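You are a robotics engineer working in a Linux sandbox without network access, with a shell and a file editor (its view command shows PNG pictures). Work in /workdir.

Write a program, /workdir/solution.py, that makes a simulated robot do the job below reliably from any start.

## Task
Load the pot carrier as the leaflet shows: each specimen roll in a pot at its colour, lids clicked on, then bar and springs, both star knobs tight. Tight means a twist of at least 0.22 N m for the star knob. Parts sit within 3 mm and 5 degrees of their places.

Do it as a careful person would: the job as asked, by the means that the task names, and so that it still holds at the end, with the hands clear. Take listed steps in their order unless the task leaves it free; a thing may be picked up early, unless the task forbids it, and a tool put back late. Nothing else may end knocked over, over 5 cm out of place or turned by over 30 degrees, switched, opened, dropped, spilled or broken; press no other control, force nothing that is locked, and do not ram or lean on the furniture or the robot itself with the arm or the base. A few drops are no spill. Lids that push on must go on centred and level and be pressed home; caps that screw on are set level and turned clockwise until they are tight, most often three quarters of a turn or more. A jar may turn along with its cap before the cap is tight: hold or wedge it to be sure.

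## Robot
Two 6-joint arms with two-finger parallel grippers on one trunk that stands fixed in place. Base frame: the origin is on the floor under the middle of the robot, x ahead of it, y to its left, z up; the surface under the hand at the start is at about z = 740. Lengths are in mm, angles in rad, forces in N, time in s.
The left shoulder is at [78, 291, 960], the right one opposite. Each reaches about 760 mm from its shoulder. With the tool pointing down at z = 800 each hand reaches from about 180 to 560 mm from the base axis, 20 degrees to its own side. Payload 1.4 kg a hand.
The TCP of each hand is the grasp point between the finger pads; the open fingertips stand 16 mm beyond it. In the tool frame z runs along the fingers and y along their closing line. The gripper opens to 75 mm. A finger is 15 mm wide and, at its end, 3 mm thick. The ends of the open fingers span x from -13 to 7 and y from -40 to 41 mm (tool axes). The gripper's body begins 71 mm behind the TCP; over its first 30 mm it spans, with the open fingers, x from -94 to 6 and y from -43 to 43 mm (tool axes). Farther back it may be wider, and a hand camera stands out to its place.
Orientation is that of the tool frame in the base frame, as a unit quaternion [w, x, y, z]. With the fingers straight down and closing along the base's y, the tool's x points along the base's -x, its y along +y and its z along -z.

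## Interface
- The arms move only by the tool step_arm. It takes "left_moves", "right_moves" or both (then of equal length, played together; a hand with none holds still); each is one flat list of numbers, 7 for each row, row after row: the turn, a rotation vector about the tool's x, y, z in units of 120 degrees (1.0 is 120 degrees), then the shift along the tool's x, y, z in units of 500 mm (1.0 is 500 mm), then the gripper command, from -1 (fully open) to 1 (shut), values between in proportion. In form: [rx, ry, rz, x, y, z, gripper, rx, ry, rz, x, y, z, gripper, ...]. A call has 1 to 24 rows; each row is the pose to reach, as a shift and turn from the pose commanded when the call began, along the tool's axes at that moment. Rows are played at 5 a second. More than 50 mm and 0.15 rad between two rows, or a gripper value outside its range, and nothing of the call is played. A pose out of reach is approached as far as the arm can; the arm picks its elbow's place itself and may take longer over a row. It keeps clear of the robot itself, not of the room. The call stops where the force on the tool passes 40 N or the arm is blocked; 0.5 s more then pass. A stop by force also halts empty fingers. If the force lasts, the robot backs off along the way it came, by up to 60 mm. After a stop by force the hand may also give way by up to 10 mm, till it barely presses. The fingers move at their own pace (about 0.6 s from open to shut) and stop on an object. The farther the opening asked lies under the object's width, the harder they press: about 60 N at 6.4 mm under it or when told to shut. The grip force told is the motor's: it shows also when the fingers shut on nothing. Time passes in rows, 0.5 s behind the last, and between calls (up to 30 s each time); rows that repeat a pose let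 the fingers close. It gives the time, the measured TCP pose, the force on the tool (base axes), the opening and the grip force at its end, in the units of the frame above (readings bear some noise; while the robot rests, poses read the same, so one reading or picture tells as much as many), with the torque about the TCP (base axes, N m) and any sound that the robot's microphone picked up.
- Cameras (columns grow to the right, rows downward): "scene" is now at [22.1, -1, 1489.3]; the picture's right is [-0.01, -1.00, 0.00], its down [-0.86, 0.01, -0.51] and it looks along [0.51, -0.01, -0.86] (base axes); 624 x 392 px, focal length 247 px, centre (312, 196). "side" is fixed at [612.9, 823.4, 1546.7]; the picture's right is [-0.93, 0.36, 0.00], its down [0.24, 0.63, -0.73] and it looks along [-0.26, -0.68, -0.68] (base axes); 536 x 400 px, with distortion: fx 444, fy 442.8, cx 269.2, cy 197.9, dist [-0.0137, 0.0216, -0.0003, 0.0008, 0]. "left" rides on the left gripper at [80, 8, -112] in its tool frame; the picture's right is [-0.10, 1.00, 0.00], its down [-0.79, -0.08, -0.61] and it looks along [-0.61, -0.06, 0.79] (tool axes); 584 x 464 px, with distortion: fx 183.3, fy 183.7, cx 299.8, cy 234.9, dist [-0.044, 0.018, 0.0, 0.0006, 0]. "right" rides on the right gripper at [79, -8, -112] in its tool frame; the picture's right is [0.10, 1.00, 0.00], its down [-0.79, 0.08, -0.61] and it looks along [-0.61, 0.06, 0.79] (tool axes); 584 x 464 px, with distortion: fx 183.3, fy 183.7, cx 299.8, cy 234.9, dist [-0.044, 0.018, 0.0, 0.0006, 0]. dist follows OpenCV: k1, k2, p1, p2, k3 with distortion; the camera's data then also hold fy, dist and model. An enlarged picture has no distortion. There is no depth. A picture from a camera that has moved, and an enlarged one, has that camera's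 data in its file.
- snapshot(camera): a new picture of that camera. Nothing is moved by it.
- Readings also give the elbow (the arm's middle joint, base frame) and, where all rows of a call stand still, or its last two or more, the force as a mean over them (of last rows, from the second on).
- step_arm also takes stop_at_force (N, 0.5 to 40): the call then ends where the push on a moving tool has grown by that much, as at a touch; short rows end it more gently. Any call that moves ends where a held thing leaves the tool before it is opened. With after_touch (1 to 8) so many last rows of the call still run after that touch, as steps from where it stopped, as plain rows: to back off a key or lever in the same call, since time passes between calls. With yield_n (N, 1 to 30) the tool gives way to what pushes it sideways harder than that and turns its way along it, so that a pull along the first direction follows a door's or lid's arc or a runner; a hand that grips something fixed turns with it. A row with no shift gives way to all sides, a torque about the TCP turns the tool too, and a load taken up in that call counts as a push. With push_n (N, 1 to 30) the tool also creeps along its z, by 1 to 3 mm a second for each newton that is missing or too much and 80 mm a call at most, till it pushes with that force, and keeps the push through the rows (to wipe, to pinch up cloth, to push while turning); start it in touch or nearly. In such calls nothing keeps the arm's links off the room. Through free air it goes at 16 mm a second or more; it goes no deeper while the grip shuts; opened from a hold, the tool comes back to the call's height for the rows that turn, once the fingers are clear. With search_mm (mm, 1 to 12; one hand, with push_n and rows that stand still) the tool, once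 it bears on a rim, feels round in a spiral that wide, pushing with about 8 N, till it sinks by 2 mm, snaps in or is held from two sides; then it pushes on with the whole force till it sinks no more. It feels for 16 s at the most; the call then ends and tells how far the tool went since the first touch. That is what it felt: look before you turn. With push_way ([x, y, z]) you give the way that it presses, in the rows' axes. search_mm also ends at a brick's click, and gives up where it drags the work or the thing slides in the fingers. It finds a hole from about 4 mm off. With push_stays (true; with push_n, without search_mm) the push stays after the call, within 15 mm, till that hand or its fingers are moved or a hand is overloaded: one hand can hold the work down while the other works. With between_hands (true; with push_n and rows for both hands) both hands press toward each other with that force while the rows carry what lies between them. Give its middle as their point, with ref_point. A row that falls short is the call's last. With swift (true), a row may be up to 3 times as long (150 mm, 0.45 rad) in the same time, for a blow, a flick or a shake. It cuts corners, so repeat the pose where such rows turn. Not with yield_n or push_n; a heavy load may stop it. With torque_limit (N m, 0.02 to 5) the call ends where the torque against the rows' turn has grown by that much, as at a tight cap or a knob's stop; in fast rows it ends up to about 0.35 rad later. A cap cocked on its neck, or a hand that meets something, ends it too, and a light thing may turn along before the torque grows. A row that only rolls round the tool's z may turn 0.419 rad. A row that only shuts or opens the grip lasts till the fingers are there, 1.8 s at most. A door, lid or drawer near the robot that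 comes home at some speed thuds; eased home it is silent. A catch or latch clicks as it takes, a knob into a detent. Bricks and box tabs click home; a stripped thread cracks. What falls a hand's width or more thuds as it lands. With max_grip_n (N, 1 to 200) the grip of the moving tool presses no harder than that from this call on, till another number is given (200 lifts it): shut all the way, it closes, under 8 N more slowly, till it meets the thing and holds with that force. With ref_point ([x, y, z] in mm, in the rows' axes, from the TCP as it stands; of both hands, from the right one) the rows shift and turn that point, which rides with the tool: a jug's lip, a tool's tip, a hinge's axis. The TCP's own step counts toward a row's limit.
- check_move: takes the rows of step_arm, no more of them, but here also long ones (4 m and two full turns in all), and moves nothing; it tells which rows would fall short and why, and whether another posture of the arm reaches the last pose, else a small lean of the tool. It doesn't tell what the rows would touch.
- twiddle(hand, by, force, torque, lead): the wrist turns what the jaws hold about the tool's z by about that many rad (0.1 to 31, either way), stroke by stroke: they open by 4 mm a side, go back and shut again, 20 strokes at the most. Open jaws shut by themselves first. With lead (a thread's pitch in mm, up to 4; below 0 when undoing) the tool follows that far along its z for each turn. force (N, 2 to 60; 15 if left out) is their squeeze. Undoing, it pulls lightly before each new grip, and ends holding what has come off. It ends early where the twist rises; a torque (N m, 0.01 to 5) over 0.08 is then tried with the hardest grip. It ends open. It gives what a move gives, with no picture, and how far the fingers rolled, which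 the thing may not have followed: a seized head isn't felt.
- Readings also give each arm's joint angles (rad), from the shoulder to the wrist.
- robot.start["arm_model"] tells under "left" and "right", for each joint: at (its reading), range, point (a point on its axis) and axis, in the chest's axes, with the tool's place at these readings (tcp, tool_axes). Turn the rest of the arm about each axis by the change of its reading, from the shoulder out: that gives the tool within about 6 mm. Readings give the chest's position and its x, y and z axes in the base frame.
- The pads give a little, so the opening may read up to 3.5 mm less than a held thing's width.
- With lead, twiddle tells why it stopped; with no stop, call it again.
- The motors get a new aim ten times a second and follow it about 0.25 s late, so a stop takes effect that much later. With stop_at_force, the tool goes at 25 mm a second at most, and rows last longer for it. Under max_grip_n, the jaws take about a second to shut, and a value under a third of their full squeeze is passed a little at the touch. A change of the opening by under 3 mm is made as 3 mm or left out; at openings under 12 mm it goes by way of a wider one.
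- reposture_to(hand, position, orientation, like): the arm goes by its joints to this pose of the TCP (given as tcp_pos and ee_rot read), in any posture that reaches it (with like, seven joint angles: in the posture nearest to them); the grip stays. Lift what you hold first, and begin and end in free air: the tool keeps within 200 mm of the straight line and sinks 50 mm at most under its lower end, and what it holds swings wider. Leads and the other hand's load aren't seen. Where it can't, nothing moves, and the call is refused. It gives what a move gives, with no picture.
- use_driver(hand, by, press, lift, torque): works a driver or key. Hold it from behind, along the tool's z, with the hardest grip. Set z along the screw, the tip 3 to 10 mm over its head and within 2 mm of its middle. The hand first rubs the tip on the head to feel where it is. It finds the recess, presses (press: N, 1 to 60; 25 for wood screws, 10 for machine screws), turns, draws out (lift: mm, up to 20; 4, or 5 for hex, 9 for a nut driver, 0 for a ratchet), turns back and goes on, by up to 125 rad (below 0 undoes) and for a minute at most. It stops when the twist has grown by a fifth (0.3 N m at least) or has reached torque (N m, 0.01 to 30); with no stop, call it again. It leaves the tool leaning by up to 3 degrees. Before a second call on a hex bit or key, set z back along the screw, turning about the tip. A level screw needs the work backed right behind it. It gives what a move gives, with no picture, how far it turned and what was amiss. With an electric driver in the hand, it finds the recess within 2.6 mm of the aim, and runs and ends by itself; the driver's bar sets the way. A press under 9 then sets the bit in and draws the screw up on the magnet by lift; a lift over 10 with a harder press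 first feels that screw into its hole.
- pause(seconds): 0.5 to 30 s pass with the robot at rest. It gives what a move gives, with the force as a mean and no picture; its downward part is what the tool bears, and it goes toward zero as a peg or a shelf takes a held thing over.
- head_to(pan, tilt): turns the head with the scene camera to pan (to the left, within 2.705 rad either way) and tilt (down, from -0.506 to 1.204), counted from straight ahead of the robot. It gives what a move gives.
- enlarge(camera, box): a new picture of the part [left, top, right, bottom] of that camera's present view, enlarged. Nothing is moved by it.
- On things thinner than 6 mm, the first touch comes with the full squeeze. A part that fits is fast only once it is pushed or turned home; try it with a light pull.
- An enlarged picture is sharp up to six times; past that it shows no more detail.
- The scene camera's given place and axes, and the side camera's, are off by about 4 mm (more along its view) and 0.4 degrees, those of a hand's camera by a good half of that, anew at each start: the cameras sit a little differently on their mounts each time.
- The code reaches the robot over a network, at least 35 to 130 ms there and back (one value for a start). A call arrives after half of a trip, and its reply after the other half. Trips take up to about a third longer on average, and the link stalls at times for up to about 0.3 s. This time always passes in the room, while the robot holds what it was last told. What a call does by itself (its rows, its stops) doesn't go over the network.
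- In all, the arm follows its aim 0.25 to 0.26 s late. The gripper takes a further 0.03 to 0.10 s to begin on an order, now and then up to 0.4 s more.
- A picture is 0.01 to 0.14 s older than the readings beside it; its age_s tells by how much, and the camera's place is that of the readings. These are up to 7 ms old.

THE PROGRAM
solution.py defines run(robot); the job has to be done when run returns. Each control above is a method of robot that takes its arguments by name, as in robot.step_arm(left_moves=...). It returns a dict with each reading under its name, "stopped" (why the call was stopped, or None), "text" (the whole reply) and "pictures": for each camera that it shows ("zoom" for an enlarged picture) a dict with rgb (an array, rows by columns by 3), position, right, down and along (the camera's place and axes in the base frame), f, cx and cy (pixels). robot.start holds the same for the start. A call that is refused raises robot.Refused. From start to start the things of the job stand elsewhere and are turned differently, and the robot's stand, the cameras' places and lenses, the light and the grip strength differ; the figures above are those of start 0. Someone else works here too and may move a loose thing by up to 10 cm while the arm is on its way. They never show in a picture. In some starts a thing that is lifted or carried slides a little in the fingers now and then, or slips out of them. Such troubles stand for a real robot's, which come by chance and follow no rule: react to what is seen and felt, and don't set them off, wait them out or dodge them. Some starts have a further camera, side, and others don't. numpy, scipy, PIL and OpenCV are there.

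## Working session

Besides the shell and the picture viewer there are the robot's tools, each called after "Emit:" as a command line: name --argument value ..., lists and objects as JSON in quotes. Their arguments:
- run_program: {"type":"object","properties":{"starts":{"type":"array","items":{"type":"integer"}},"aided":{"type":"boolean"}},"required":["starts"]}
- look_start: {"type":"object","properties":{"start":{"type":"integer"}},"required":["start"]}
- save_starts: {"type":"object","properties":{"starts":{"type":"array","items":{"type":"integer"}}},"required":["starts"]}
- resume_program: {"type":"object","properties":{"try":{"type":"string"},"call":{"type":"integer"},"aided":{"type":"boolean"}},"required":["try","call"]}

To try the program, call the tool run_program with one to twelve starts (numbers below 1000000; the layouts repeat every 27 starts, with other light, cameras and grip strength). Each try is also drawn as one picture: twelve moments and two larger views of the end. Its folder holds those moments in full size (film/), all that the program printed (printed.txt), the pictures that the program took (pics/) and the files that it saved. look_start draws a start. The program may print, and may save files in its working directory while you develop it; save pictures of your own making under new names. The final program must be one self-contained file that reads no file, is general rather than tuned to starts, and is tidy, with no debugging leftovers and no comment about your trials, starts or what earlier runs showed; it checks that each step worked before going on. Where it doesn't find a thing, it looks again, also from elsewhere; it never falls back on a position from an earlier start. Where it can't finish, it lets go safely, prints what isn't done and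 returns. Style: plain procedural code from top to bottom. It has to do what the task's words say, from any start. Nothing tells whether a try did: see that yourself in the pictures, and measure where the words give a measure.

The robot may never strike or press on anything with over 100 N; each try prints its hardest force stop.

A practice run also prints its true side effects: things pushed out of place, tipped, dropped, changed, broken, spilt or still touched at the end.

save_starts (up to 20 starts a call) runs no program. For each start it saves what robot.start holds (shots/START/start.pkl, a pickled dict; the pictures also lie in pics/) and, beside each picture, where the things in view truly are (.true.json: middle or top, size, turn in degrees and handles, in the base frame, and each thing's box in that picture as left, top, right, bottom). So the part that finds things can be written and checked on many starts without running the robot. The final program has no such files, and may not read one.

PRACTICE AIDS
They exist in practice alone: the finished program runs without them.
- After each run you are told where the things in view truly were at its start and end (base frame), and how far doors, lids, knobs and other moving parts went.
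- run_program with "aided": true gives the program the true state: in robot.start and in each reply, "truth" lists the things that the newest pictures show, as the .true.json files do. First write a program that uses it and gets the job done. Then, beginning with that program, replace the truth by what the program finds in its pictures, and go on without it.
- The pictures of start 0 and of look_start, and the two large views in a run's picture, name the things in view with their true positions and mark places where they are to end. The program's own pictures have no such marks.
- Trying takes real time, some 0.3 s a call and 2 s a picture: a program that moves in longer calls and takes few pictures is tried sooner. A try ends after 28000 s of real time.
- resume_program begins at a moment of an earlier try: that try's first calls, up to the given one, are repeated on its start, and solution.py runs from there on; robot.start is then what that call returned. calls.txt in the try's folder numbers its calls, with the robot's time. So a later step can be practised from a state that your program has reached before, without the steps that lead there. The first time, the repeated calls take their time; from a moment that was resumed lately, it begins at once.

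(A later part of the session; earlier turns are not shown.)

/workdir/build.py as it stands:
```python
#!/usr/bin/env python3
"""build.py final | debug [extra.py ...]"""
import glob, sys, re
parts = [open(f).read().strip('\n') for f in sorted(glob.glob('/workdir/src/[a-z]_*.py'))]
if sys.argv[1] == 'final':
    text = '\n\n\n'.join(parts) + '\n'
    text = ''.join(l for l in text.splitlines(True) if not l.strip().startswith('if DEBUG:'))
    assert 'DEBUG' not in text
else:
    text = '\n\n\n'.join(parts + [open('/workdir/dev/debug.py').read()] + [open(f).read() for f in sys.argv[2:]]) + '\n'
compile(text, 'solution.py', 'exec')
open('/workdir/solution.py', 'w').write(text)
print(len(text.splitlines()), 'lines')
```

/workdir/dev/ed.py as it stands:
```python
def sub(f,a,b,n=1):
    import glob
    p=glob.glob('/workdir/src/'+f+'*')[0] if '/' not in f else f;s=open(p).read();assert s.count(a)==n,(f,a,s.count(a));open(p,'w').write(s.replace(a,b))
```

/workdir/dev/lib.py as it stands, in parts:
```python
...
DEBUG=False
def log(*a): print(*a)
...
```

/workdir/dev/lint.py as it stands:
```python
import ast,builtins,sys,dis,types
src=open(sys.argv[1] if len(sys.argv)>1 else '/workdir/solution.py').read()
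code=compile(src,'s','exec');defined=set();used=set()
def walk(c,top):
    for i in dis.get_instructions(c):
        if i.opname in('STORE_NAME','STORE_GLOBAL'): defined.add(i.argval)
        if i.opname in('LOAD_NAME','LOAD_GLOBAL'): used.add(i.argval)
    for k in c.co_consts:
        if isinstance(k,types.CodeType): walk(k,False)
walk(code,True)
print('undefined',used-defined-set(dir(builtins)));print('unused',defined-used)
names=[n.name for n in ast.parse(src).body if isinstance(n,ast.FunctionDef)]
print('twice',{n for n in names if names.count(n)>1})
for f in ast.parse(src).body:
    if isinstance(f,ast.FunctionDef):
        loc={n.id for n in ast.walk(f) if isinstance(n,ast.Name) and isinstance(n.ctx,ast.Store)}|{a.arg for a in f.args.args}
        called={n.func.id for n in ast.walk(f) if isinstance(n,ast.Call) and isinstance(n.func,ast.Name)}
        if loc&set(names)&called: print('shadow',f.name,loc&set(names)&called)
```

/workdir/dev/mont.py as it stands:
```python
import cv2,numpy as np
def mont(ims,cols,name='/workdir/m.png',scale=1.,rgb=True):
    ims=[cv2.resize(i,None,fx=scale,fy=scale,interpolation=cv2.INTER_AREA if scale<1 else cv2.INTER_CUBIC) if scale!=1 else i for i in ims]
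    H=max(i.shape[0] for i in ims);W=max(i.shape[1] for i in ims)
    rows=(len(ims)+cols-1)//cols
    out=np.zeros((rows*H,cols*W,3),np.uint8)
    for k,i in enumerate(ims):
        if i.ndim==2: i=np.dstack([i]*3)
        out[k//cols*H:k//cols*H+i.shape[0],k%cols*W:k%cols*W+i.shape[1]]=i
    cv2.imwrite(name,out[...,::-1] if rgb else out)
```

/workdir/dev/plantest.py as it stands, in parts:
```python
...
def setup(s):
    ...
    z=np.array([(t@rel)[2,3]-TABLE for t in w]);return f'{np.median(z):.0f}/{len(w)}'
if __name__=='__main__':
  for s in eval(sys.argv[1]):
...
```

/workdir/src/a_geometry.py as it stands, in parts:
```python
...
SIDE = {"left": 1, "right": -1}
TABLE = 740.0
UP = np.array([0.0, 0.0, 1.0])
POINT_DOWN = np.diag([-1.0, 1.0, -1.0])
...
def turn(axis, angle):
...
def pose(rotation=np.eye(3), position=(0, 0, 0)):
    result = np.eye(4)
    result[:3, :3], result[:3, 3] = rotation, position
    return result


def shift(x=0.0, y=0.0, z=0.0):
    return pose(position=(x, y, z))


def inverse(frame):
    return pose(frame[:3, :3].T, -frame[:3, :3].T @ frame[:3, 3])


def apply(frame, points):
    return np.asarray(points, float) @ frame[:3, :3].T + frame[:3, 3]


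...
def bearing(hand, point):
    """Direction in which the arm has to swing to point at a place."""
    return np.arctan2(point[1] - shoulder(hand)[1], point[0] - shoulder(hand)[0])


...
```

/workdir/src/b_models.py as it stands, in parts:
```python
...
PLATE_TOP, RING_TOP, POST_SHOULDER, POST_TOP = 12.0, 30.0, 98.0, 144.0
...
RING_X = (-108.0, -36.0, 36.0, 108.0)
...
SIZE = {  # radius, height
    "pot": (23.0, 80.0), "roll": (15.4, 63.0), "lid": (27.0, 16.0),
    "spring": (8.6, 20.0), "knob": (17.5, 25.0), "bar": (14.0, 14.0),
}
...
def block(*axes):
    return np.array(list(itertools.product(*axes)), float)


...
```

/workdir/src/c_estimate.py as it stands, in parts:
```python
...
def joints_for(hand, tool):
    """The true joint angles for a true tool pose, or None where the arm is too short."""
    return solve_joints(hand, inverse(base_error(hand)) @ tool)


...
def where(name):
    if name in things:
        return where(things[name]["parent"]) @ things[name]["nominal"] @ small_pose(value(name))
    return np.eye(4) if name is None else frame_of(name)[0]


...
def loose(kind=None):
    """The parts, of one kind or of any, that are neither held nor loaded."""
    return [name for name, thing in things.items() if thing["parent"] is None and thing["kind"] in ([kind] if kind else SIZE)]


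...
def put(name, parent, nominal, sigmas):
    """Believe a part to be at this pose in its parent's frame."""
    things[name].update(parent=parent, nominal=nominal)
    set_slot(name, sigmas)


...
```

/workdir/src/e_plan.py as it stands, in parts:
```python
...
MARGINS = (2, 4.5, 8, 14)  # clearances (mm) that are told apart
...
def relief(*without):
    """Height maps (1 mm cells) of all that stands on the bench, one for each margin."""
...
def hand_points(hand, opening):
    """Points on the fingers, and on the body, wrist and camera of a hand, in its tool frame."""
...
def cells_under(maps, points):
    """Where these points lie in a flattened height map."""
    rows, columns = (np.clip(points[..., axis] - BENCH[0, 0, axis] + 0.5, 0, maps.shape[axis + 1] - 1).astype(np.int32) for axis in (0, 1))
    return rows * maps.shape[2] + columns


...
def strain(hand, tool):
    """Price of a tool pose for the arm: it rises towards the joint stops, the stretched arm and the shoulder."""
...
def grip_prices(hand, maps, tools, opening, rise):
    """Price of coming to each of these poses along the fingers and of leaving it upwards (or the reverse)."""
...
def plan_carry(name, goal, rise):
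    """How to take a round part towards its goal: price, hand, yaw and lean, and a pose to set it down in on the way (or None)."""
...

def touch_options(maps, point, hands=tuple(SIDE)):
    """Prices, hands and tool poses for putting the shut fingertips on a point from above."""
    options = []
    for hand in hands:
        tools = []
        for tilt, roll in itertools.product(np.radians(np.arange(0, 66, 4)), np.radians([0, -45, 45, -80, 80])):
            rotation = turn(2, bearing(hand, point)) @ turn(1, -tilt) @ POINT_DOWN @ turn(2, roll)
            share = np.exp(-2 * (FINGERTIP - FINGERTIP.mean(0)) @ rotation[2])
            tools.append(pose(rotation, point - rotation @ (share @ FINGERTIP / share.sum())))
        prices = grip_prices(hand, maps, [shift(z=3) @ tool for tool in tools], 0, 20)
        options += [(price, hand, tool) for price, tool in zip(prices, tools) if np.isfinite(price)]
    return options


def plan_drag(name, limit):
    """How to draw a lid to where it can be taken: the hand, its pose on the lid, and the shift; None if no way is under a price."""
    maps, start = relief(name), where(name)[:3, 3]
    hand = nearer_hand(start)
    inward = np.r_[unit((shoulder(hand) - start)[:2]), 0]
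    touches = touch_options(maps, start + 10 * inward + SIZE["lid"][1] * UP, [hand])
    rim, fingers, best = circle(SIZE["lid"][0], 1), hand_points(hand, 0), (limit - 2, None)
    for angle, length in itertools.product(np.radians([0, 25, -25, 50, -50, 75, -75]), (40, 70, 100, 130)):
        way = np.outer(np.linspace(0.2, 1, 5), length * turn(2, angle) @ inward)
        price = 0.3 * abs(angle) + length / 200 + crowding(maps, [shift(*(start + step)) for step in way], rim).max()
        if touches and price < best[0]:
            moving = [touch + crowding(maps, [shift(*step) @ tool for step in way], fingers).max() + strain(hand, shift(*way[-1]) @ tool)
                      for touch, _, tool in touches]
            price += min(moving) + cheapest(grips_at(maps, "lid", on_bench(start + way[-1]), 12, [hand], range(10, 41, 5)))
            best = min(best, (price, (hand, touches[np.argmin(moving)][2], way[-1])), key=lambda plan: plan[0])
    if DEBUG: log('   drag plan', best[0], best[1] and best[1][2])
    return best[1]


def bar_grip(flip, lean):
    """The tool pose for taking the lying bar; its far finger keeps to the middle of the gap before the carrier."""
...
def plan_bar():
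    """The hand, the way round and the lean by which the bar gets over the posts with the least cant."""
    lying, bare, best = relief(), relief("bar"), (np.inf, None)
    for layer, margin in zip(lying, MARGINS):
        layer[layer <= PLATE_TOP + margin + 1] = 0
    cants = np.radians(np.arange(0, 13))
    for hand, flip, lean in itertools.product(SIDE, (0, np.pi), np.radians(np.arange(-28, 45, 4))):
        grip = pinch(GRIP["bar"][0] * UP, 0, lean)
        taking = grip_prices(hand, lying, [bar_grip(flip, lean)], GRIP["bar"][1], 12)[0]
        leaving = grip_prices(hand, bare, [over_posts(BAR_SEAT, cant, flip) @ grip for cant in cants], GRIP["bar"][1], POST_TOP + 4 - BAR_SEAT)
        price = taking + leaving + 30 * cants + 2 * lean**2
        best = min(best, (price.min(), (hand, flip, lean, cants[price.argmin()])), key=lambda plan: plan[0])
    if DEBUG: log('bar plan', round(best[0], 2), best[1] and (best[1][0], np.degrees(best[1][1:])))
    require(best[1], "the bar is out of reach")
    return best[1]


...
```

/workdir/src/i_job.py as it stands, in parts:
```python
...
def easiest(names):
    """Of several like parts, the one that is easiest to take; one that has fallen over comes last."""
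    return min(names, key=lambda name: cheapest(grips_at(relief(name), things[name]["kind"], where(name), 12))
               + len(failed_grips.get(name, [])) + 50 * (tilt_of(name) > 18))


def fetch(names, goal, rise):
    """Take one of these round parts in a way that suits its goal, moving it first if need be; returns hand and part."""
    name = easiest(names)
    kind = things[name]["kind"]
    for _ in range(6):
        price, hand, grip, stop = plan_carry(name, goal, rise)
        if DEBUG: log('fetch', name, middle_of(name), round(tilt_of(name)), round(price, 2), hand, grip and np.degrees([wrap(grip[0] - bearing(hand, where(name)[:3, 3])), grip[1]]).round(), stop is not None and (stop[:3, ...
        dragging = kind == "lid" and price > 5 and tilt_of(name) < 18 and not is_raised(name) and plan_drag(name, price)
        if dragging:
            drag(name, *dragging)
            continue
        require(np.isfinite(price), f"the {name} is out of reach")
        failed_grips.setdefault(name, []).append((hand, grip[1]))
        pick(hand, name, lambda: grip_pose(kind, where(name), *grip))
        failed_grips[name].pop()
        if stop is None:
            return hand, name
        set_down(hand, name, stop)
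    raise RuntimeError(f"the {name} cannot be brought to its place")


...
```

View /workdir/m.png

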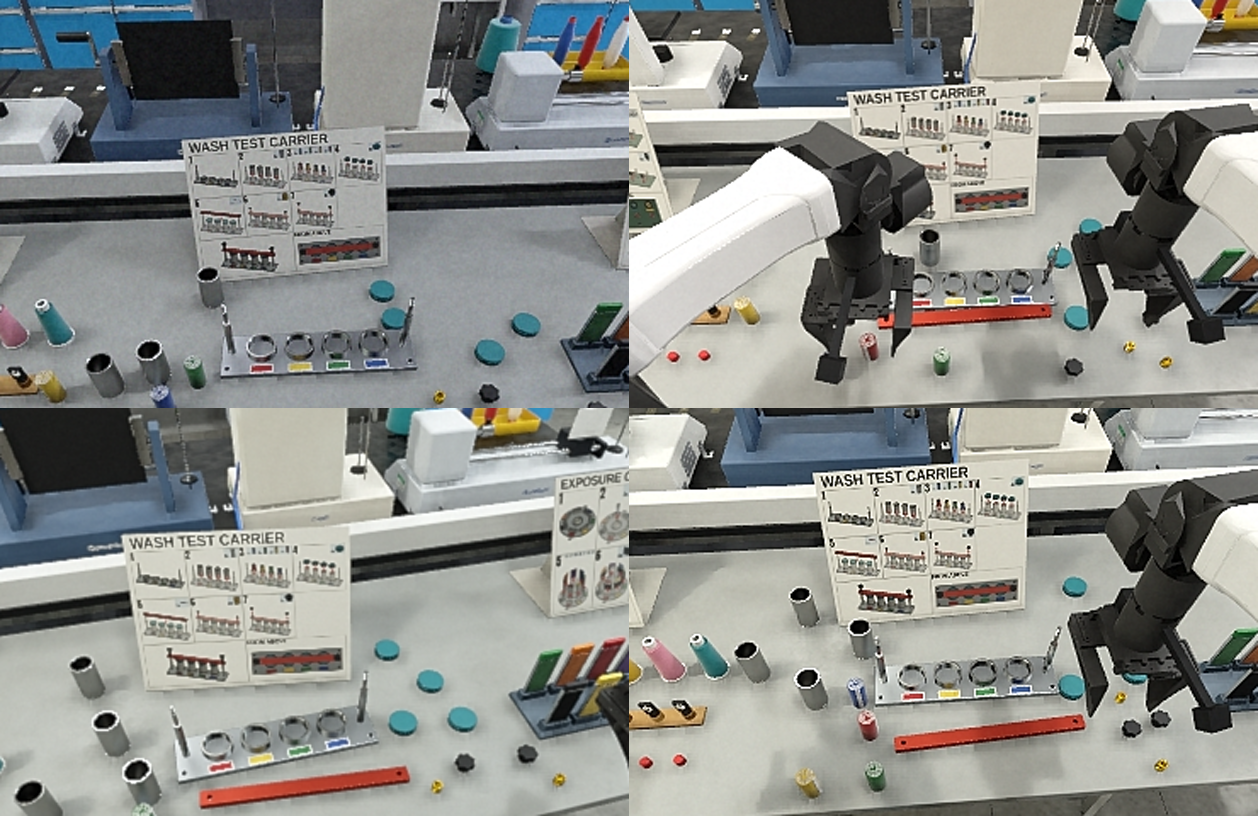

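```bash
cd /workdir/dev; cat > t2.py <<'E'
from plantest import *
def load_all(F):
    for kind,z in(('pot',12),('roll',14),('lid',83)):
        for n,x in zip(loose(kind),RING_X): put(n,None,F@shift(x=x,z=z),np.zeros(6))
if __name__=='__main__':
    F=setup(11);load_all(F)
    print(where('bar')[:3,3],np.degrees(np.arctan2(where('bar')[1,0],where('bar')[0,0])),apply(inverse(F),apply(where('bar'),[[-182,0,0],[182,0,0]])))
    lying=relief()
    for layer, margin in zip(lying, MARGINS): layer[layer <= PLATE_TOP + margin + 1] = 0
    for hand,flip in itertools.product(SIDE,(0,np.pi)):
        leans=np.radians(np.arange(-28,45,8))
        print(hand,flip,grip_prices(hand,lying,[bar_grip(flip,l) for l in leans],40,12),[round(strain(hand,bar_grip(flip,l)),1) for l in leans])
    T=bar_grip(0,0);p=apply(T,hand_points('right',40));c=cells_under(lying,p);hit=lying[0].ravel()[c]>p[:,2]-TABLE;print(apply(inverse(F),p[hit])[:10])
E
python3 t2.py
```

```text
[474. -83. 740.] -88.0 [[-198.87  -81.39    0.  ]
 [ 164.9   -68.61    0.  ]]
left 0 [inf inf inf inf inf inf inf inf inf inf] [inf, inf, inf, inf, inf, inf, np.float64(1.9), 0, 0, 0]
left 3.141592653589793 [inf inf inf inf inf inf inf inf inf inf] [inf, inf, inf, inf, inf, inf, inf, inf, inf, inf]
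right 0 [inf inf inf inf inf inf inf inf inf inf] [0.1, 0.3, 0.4, 0.6, 0.8, 1.0, inf, inf, inf, inf]
right 3.141592653589793 [inf inf inf inf inf inf inf inf inf inf] [inf, np.float64(2.3), np.float64(0.2), 0, 0, 0, 0, 0, 0, 0]
[[-10.53 -59.27   4.  ]
 [-17.03 -59.49   4.  ]
 [-23.53 -59.72   4.  ]
 [ -5.85 -59.1    9.  ]
 [-11.74 -59.31   9.  ]
 [-17.63 -59.51   9.  ]
 [-23.53 -59.72   9.  ]
 [ -1.16 -58.94  14.  ]
 [ -6.75 -59.13  14.  ]
 [-12.34 -59.33  14.  ]]
```

```bash
cd /workdir; python3 - <<'E'
exec(open('dev/ed.py').read())
sub('e_plan','''    lying, bare, best = relief(), relief("bar"), (np.inf, None)
''','''    lying, bare, best = relief("bar"), relief("bar"), (np.inf, None)
''')
sub('e_plan','''        for tilt, roll in itertools.product(np.radians(np.arange(0, 66, 4)), np.radians([0, -45, 45, -80, 80])):
            rotation = turn(2, bearing(hand, point)) @ turn(1, -tilt) @ POINT_DOWN @ turn(2, roll)
''','''        for swing, tilt, roll in np.radians(block(swings, range(0, 71, 5), range(-135, 136, 45))):
            rotation = turn(2, bearing(hand, point) + swing) @ turn(1, -tilt) @ POINT_DOWN @ turn(2, roll)
''')
sub('e_plan','def touch_options(maps, point, hands=tuple(SIDE)):','def touch_options(maps, point, hands=tuple(SIDE), swings=(0,)):')
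sub('e_plan','''    touches = touch_options(maps, start + 10 * inward + SIZE["lid"][1] * UP, [hand])
''','''    touches = touch_options(maps, start + 10 * inward + SIZE["lid"][1] * UP, [hand], range(-60, 61, 15))
    touches = sorted(touches, key=lambda option: option[0])[:12]
''')
sub('e_plan','np.radians([0, 25, -25, 50, -50, 75, -75]), (40, 70, 100, 130)','np.radians([0, 25, -25, 50, -50, 75, -75]), (40, 70, 100, 130, 170)')
sub('e_plan',"if DEBUG: log('   drag plan', best[0], best[1] and best[1][2])","if DEBUG: log('   drag plan', best[0], len(touches), best[1] and (best[1][2], np.degrees(joints_for(hand, best[1][1])).round()))")
E
cat > dev/t3.py <<'E'
from t2 import *
import lib
lib.DEBUG=True
for s in (5,3,7,18,19,23):
    F=setup(s)
    for kind,z in(('pot',12),('roll',14)):
        for n,x in zip(loose(kind),RING_X): put(n,None,F@shift(x=x,z=z),np.zeros(6))
    left=loose('lid');print('layout',s)
    for x in RING_X:
        n=easiest(left);left.remove(n);goal=apply(F,[x,0,85])
        for leg in range(4):
            t=time.time();p,h,grip,stop=plan_carry(n,goal,11)
            d=p>5 and plan_drag(n,p)
            if p>3 or leg: print(' ',n,where(n)[:2,3],round(p,1),grip and round(np.degrees(grip[1])),round(time.time()-t),'s')
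            if not d: break
            put(n,None,shift(*.9*d[2])@where(n),np.zeros(6))
        put(n,None,pose(position=goal),np.zeros(6))
E
cd dev; python3 t3.py
```

```text
layout 5
   drag plan inf 12 None
  lid11 [ 667. -212.] inf None 1 s
   drag plan 22.050610532075147 5 (array([ -89.23, -144.7 ,    0.  ]), array([  6.,  84., -64., -59.,  22.,  69.]))
  lid13 [ 749. -199.] inf None 2 s
  lid13 [ 668.69 -329.23] 1.9 35 0 s
layout 3
   drag plan 1.200224236146005 12 (array([-161.49,  -53.11,    0.  ]), array([ -11.,   83.,  -33., -119.,    4.,  -88.]))
  lid14 [ 790. -387.] inf None 2 s
  lid14 [ 644.66 -434.8 ] 1.2 35 0 s
layout 7
  lid14 [718. 197.] 3.6 45 0 s
   drag plan 0.889910297326987 12 (array([-97.68,  21.42,   0.  ]), array([ -13.,   79.,  -34., -103.,  -13.,  -97.]))
  lid12 [776. 143.] inf None 2 s
  lid12 [688.09 162.28] 2.1 40 0 s
layout 18
   drag plan 1.0208099912265616 12 (array([-94.89, -31.56,   0.  ]), array([  -6.,   76.,  -28., -106.,   13.,   98.]))
  lid13 [ 777. -383.] inf None 1 s
  lid13 [ 691.6 -411.4] 2.2 40 0 s
layout 19
   drag plan 2.4796061554054964 12 (array([-10.8 , -99.42,   0.  ]), array([ -1.,  59., -15., -71.,  22., -55.]))
  lid13 [ 622. -213.] 12.9 20 1 s
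  lid13 [ 612.28 -302.47] 0.6 25 0 s
   drag plan 0.739910297326987 12 (array([-69.86,   4.41,   0.  ]), array([ -4.,  74., -37., -90.,  -0.,   0.]))
  lid14 [ 757. -344.] inf None 1 s
  lid14 [ 694.13 -340.03] 2.1 40 0 s
layout 23
  lid12 [706.  94.] 4.9 50 0 s
   drag plan 1.7158224844375094 12 (array([-67.32, -19.2 ,   0.  ]), array([ -9.,  72., -36., -85.,  11.,  55.]))
  lid14 [742. 191.] 6.4 50 2 s
  lid14 [681.42 173.72] 2.1 40 0 s
   drag plan 46.696817739059014 12 (array([-60.97, -34.38,   0.  ]), array([  8.,  75., -38., -85., -27., -66.]))
  lid13 [759. 354.] inf None 2 s
   drag plan 3.7913565202767536 12 (array([-22.41, -97.46,   0.  ]), array([ -7.,  72., -38., -73.,  41.,  38.]))
  lid13 [704.12 323.06] 15.8 45 1 s
  lid13 [683.95 235.35] 1.8 35 0 s
```

```bash
cd /workdir; python3 - <<'E'
exec(open('dev/ed.py').read())
sub('e_plan','np.radians([0, 25, -25, 50, -50, 75, -75]), (40, 70, 100, 130, 170)','np.radians(sorted(range(-120, 121, 20), key=abs)), (40, 70, 100, 130, 170)')
E
cd dev; sed -i 's/for s in (5,3,7,18,19,23)/for s in (5,23)/' t3.py; python3 t3.py; python3 plantest.py "[11]"
```

```text
layout 5
   drag plan 2.724475300037607 12 (array([ 21.92, -66.48,   0.  ]), array([ -4.,  65., -17., -89.,  31., -60.]))
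  lid11 [ 667. -212.] inf None 1 s
  lid11 [ 686.73 -271.83] 1.8 40 0 s
   drag plan 20.194355635570993 5 (array([ -62.75, -158.  ,    0.  ]), array([  6.,  84., -64., -59.,  22.,  69.]))
  lid13 [ 749. -199.] inf None 2 s
  lid13 [ 692.53 -341.2 ] 2.4 40 0 s
layout 23
  lid12 [706.  94.] 4.9 50 0 s
   drag plan 1.5599760983393491 12 (array([-68.73, -13.26,   0.  ]), array([ -9.,  72., -36., -85.,  11.,  55.]))
  lid14 [742. 191.] 6.4 50 2 s
  lid14 [680.14 179.07] 2.0 40 0 s
   drag plan 28.58584945329214 12 (array([ -73.41, -153.33,    0.  ]), array([   3.,   74.,  -37.,  -80.,  -10., -100.]))
  lid13 [759. 354.] inf None 3 s
  lid13 [692.93 216.  ] 2.0 40 0 s
11 24 p:2.5L20(14/43)>0.3R15(28/25) p:3.1L45(28/36) p:2.6R40(44/14) p:5.0L65(14/72)>0.7R35(28/29) r:1.1R35(58/26) r:1.9L40(14/61) r:0.7R20(32/34) r:0.9R25(14/56) l:0.7R30(21/74) l:0.7R25(28/43) l:0.9R25(14/56) l:3.6R45(14/59) bar:r32/2 s:3.1R40(14/65) s:1.8R15(27/44) k:1.7R40(14/55) st:l45/126 st:r30/144
```

```bash
cd /workdir; sed -i 's/kind == "lid" and price > 5 and/kind == "lid" and price > 3.5 and/' src/i_job.py; ./build.py debug; python3 dev/lint.py; df -h . | tail -1
```

```text
2241 lines
undefined set()
unused {'copy', 'run', 'restore'}
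twice set()
/dev/vda        252G  5.9G   76G   8% /
```

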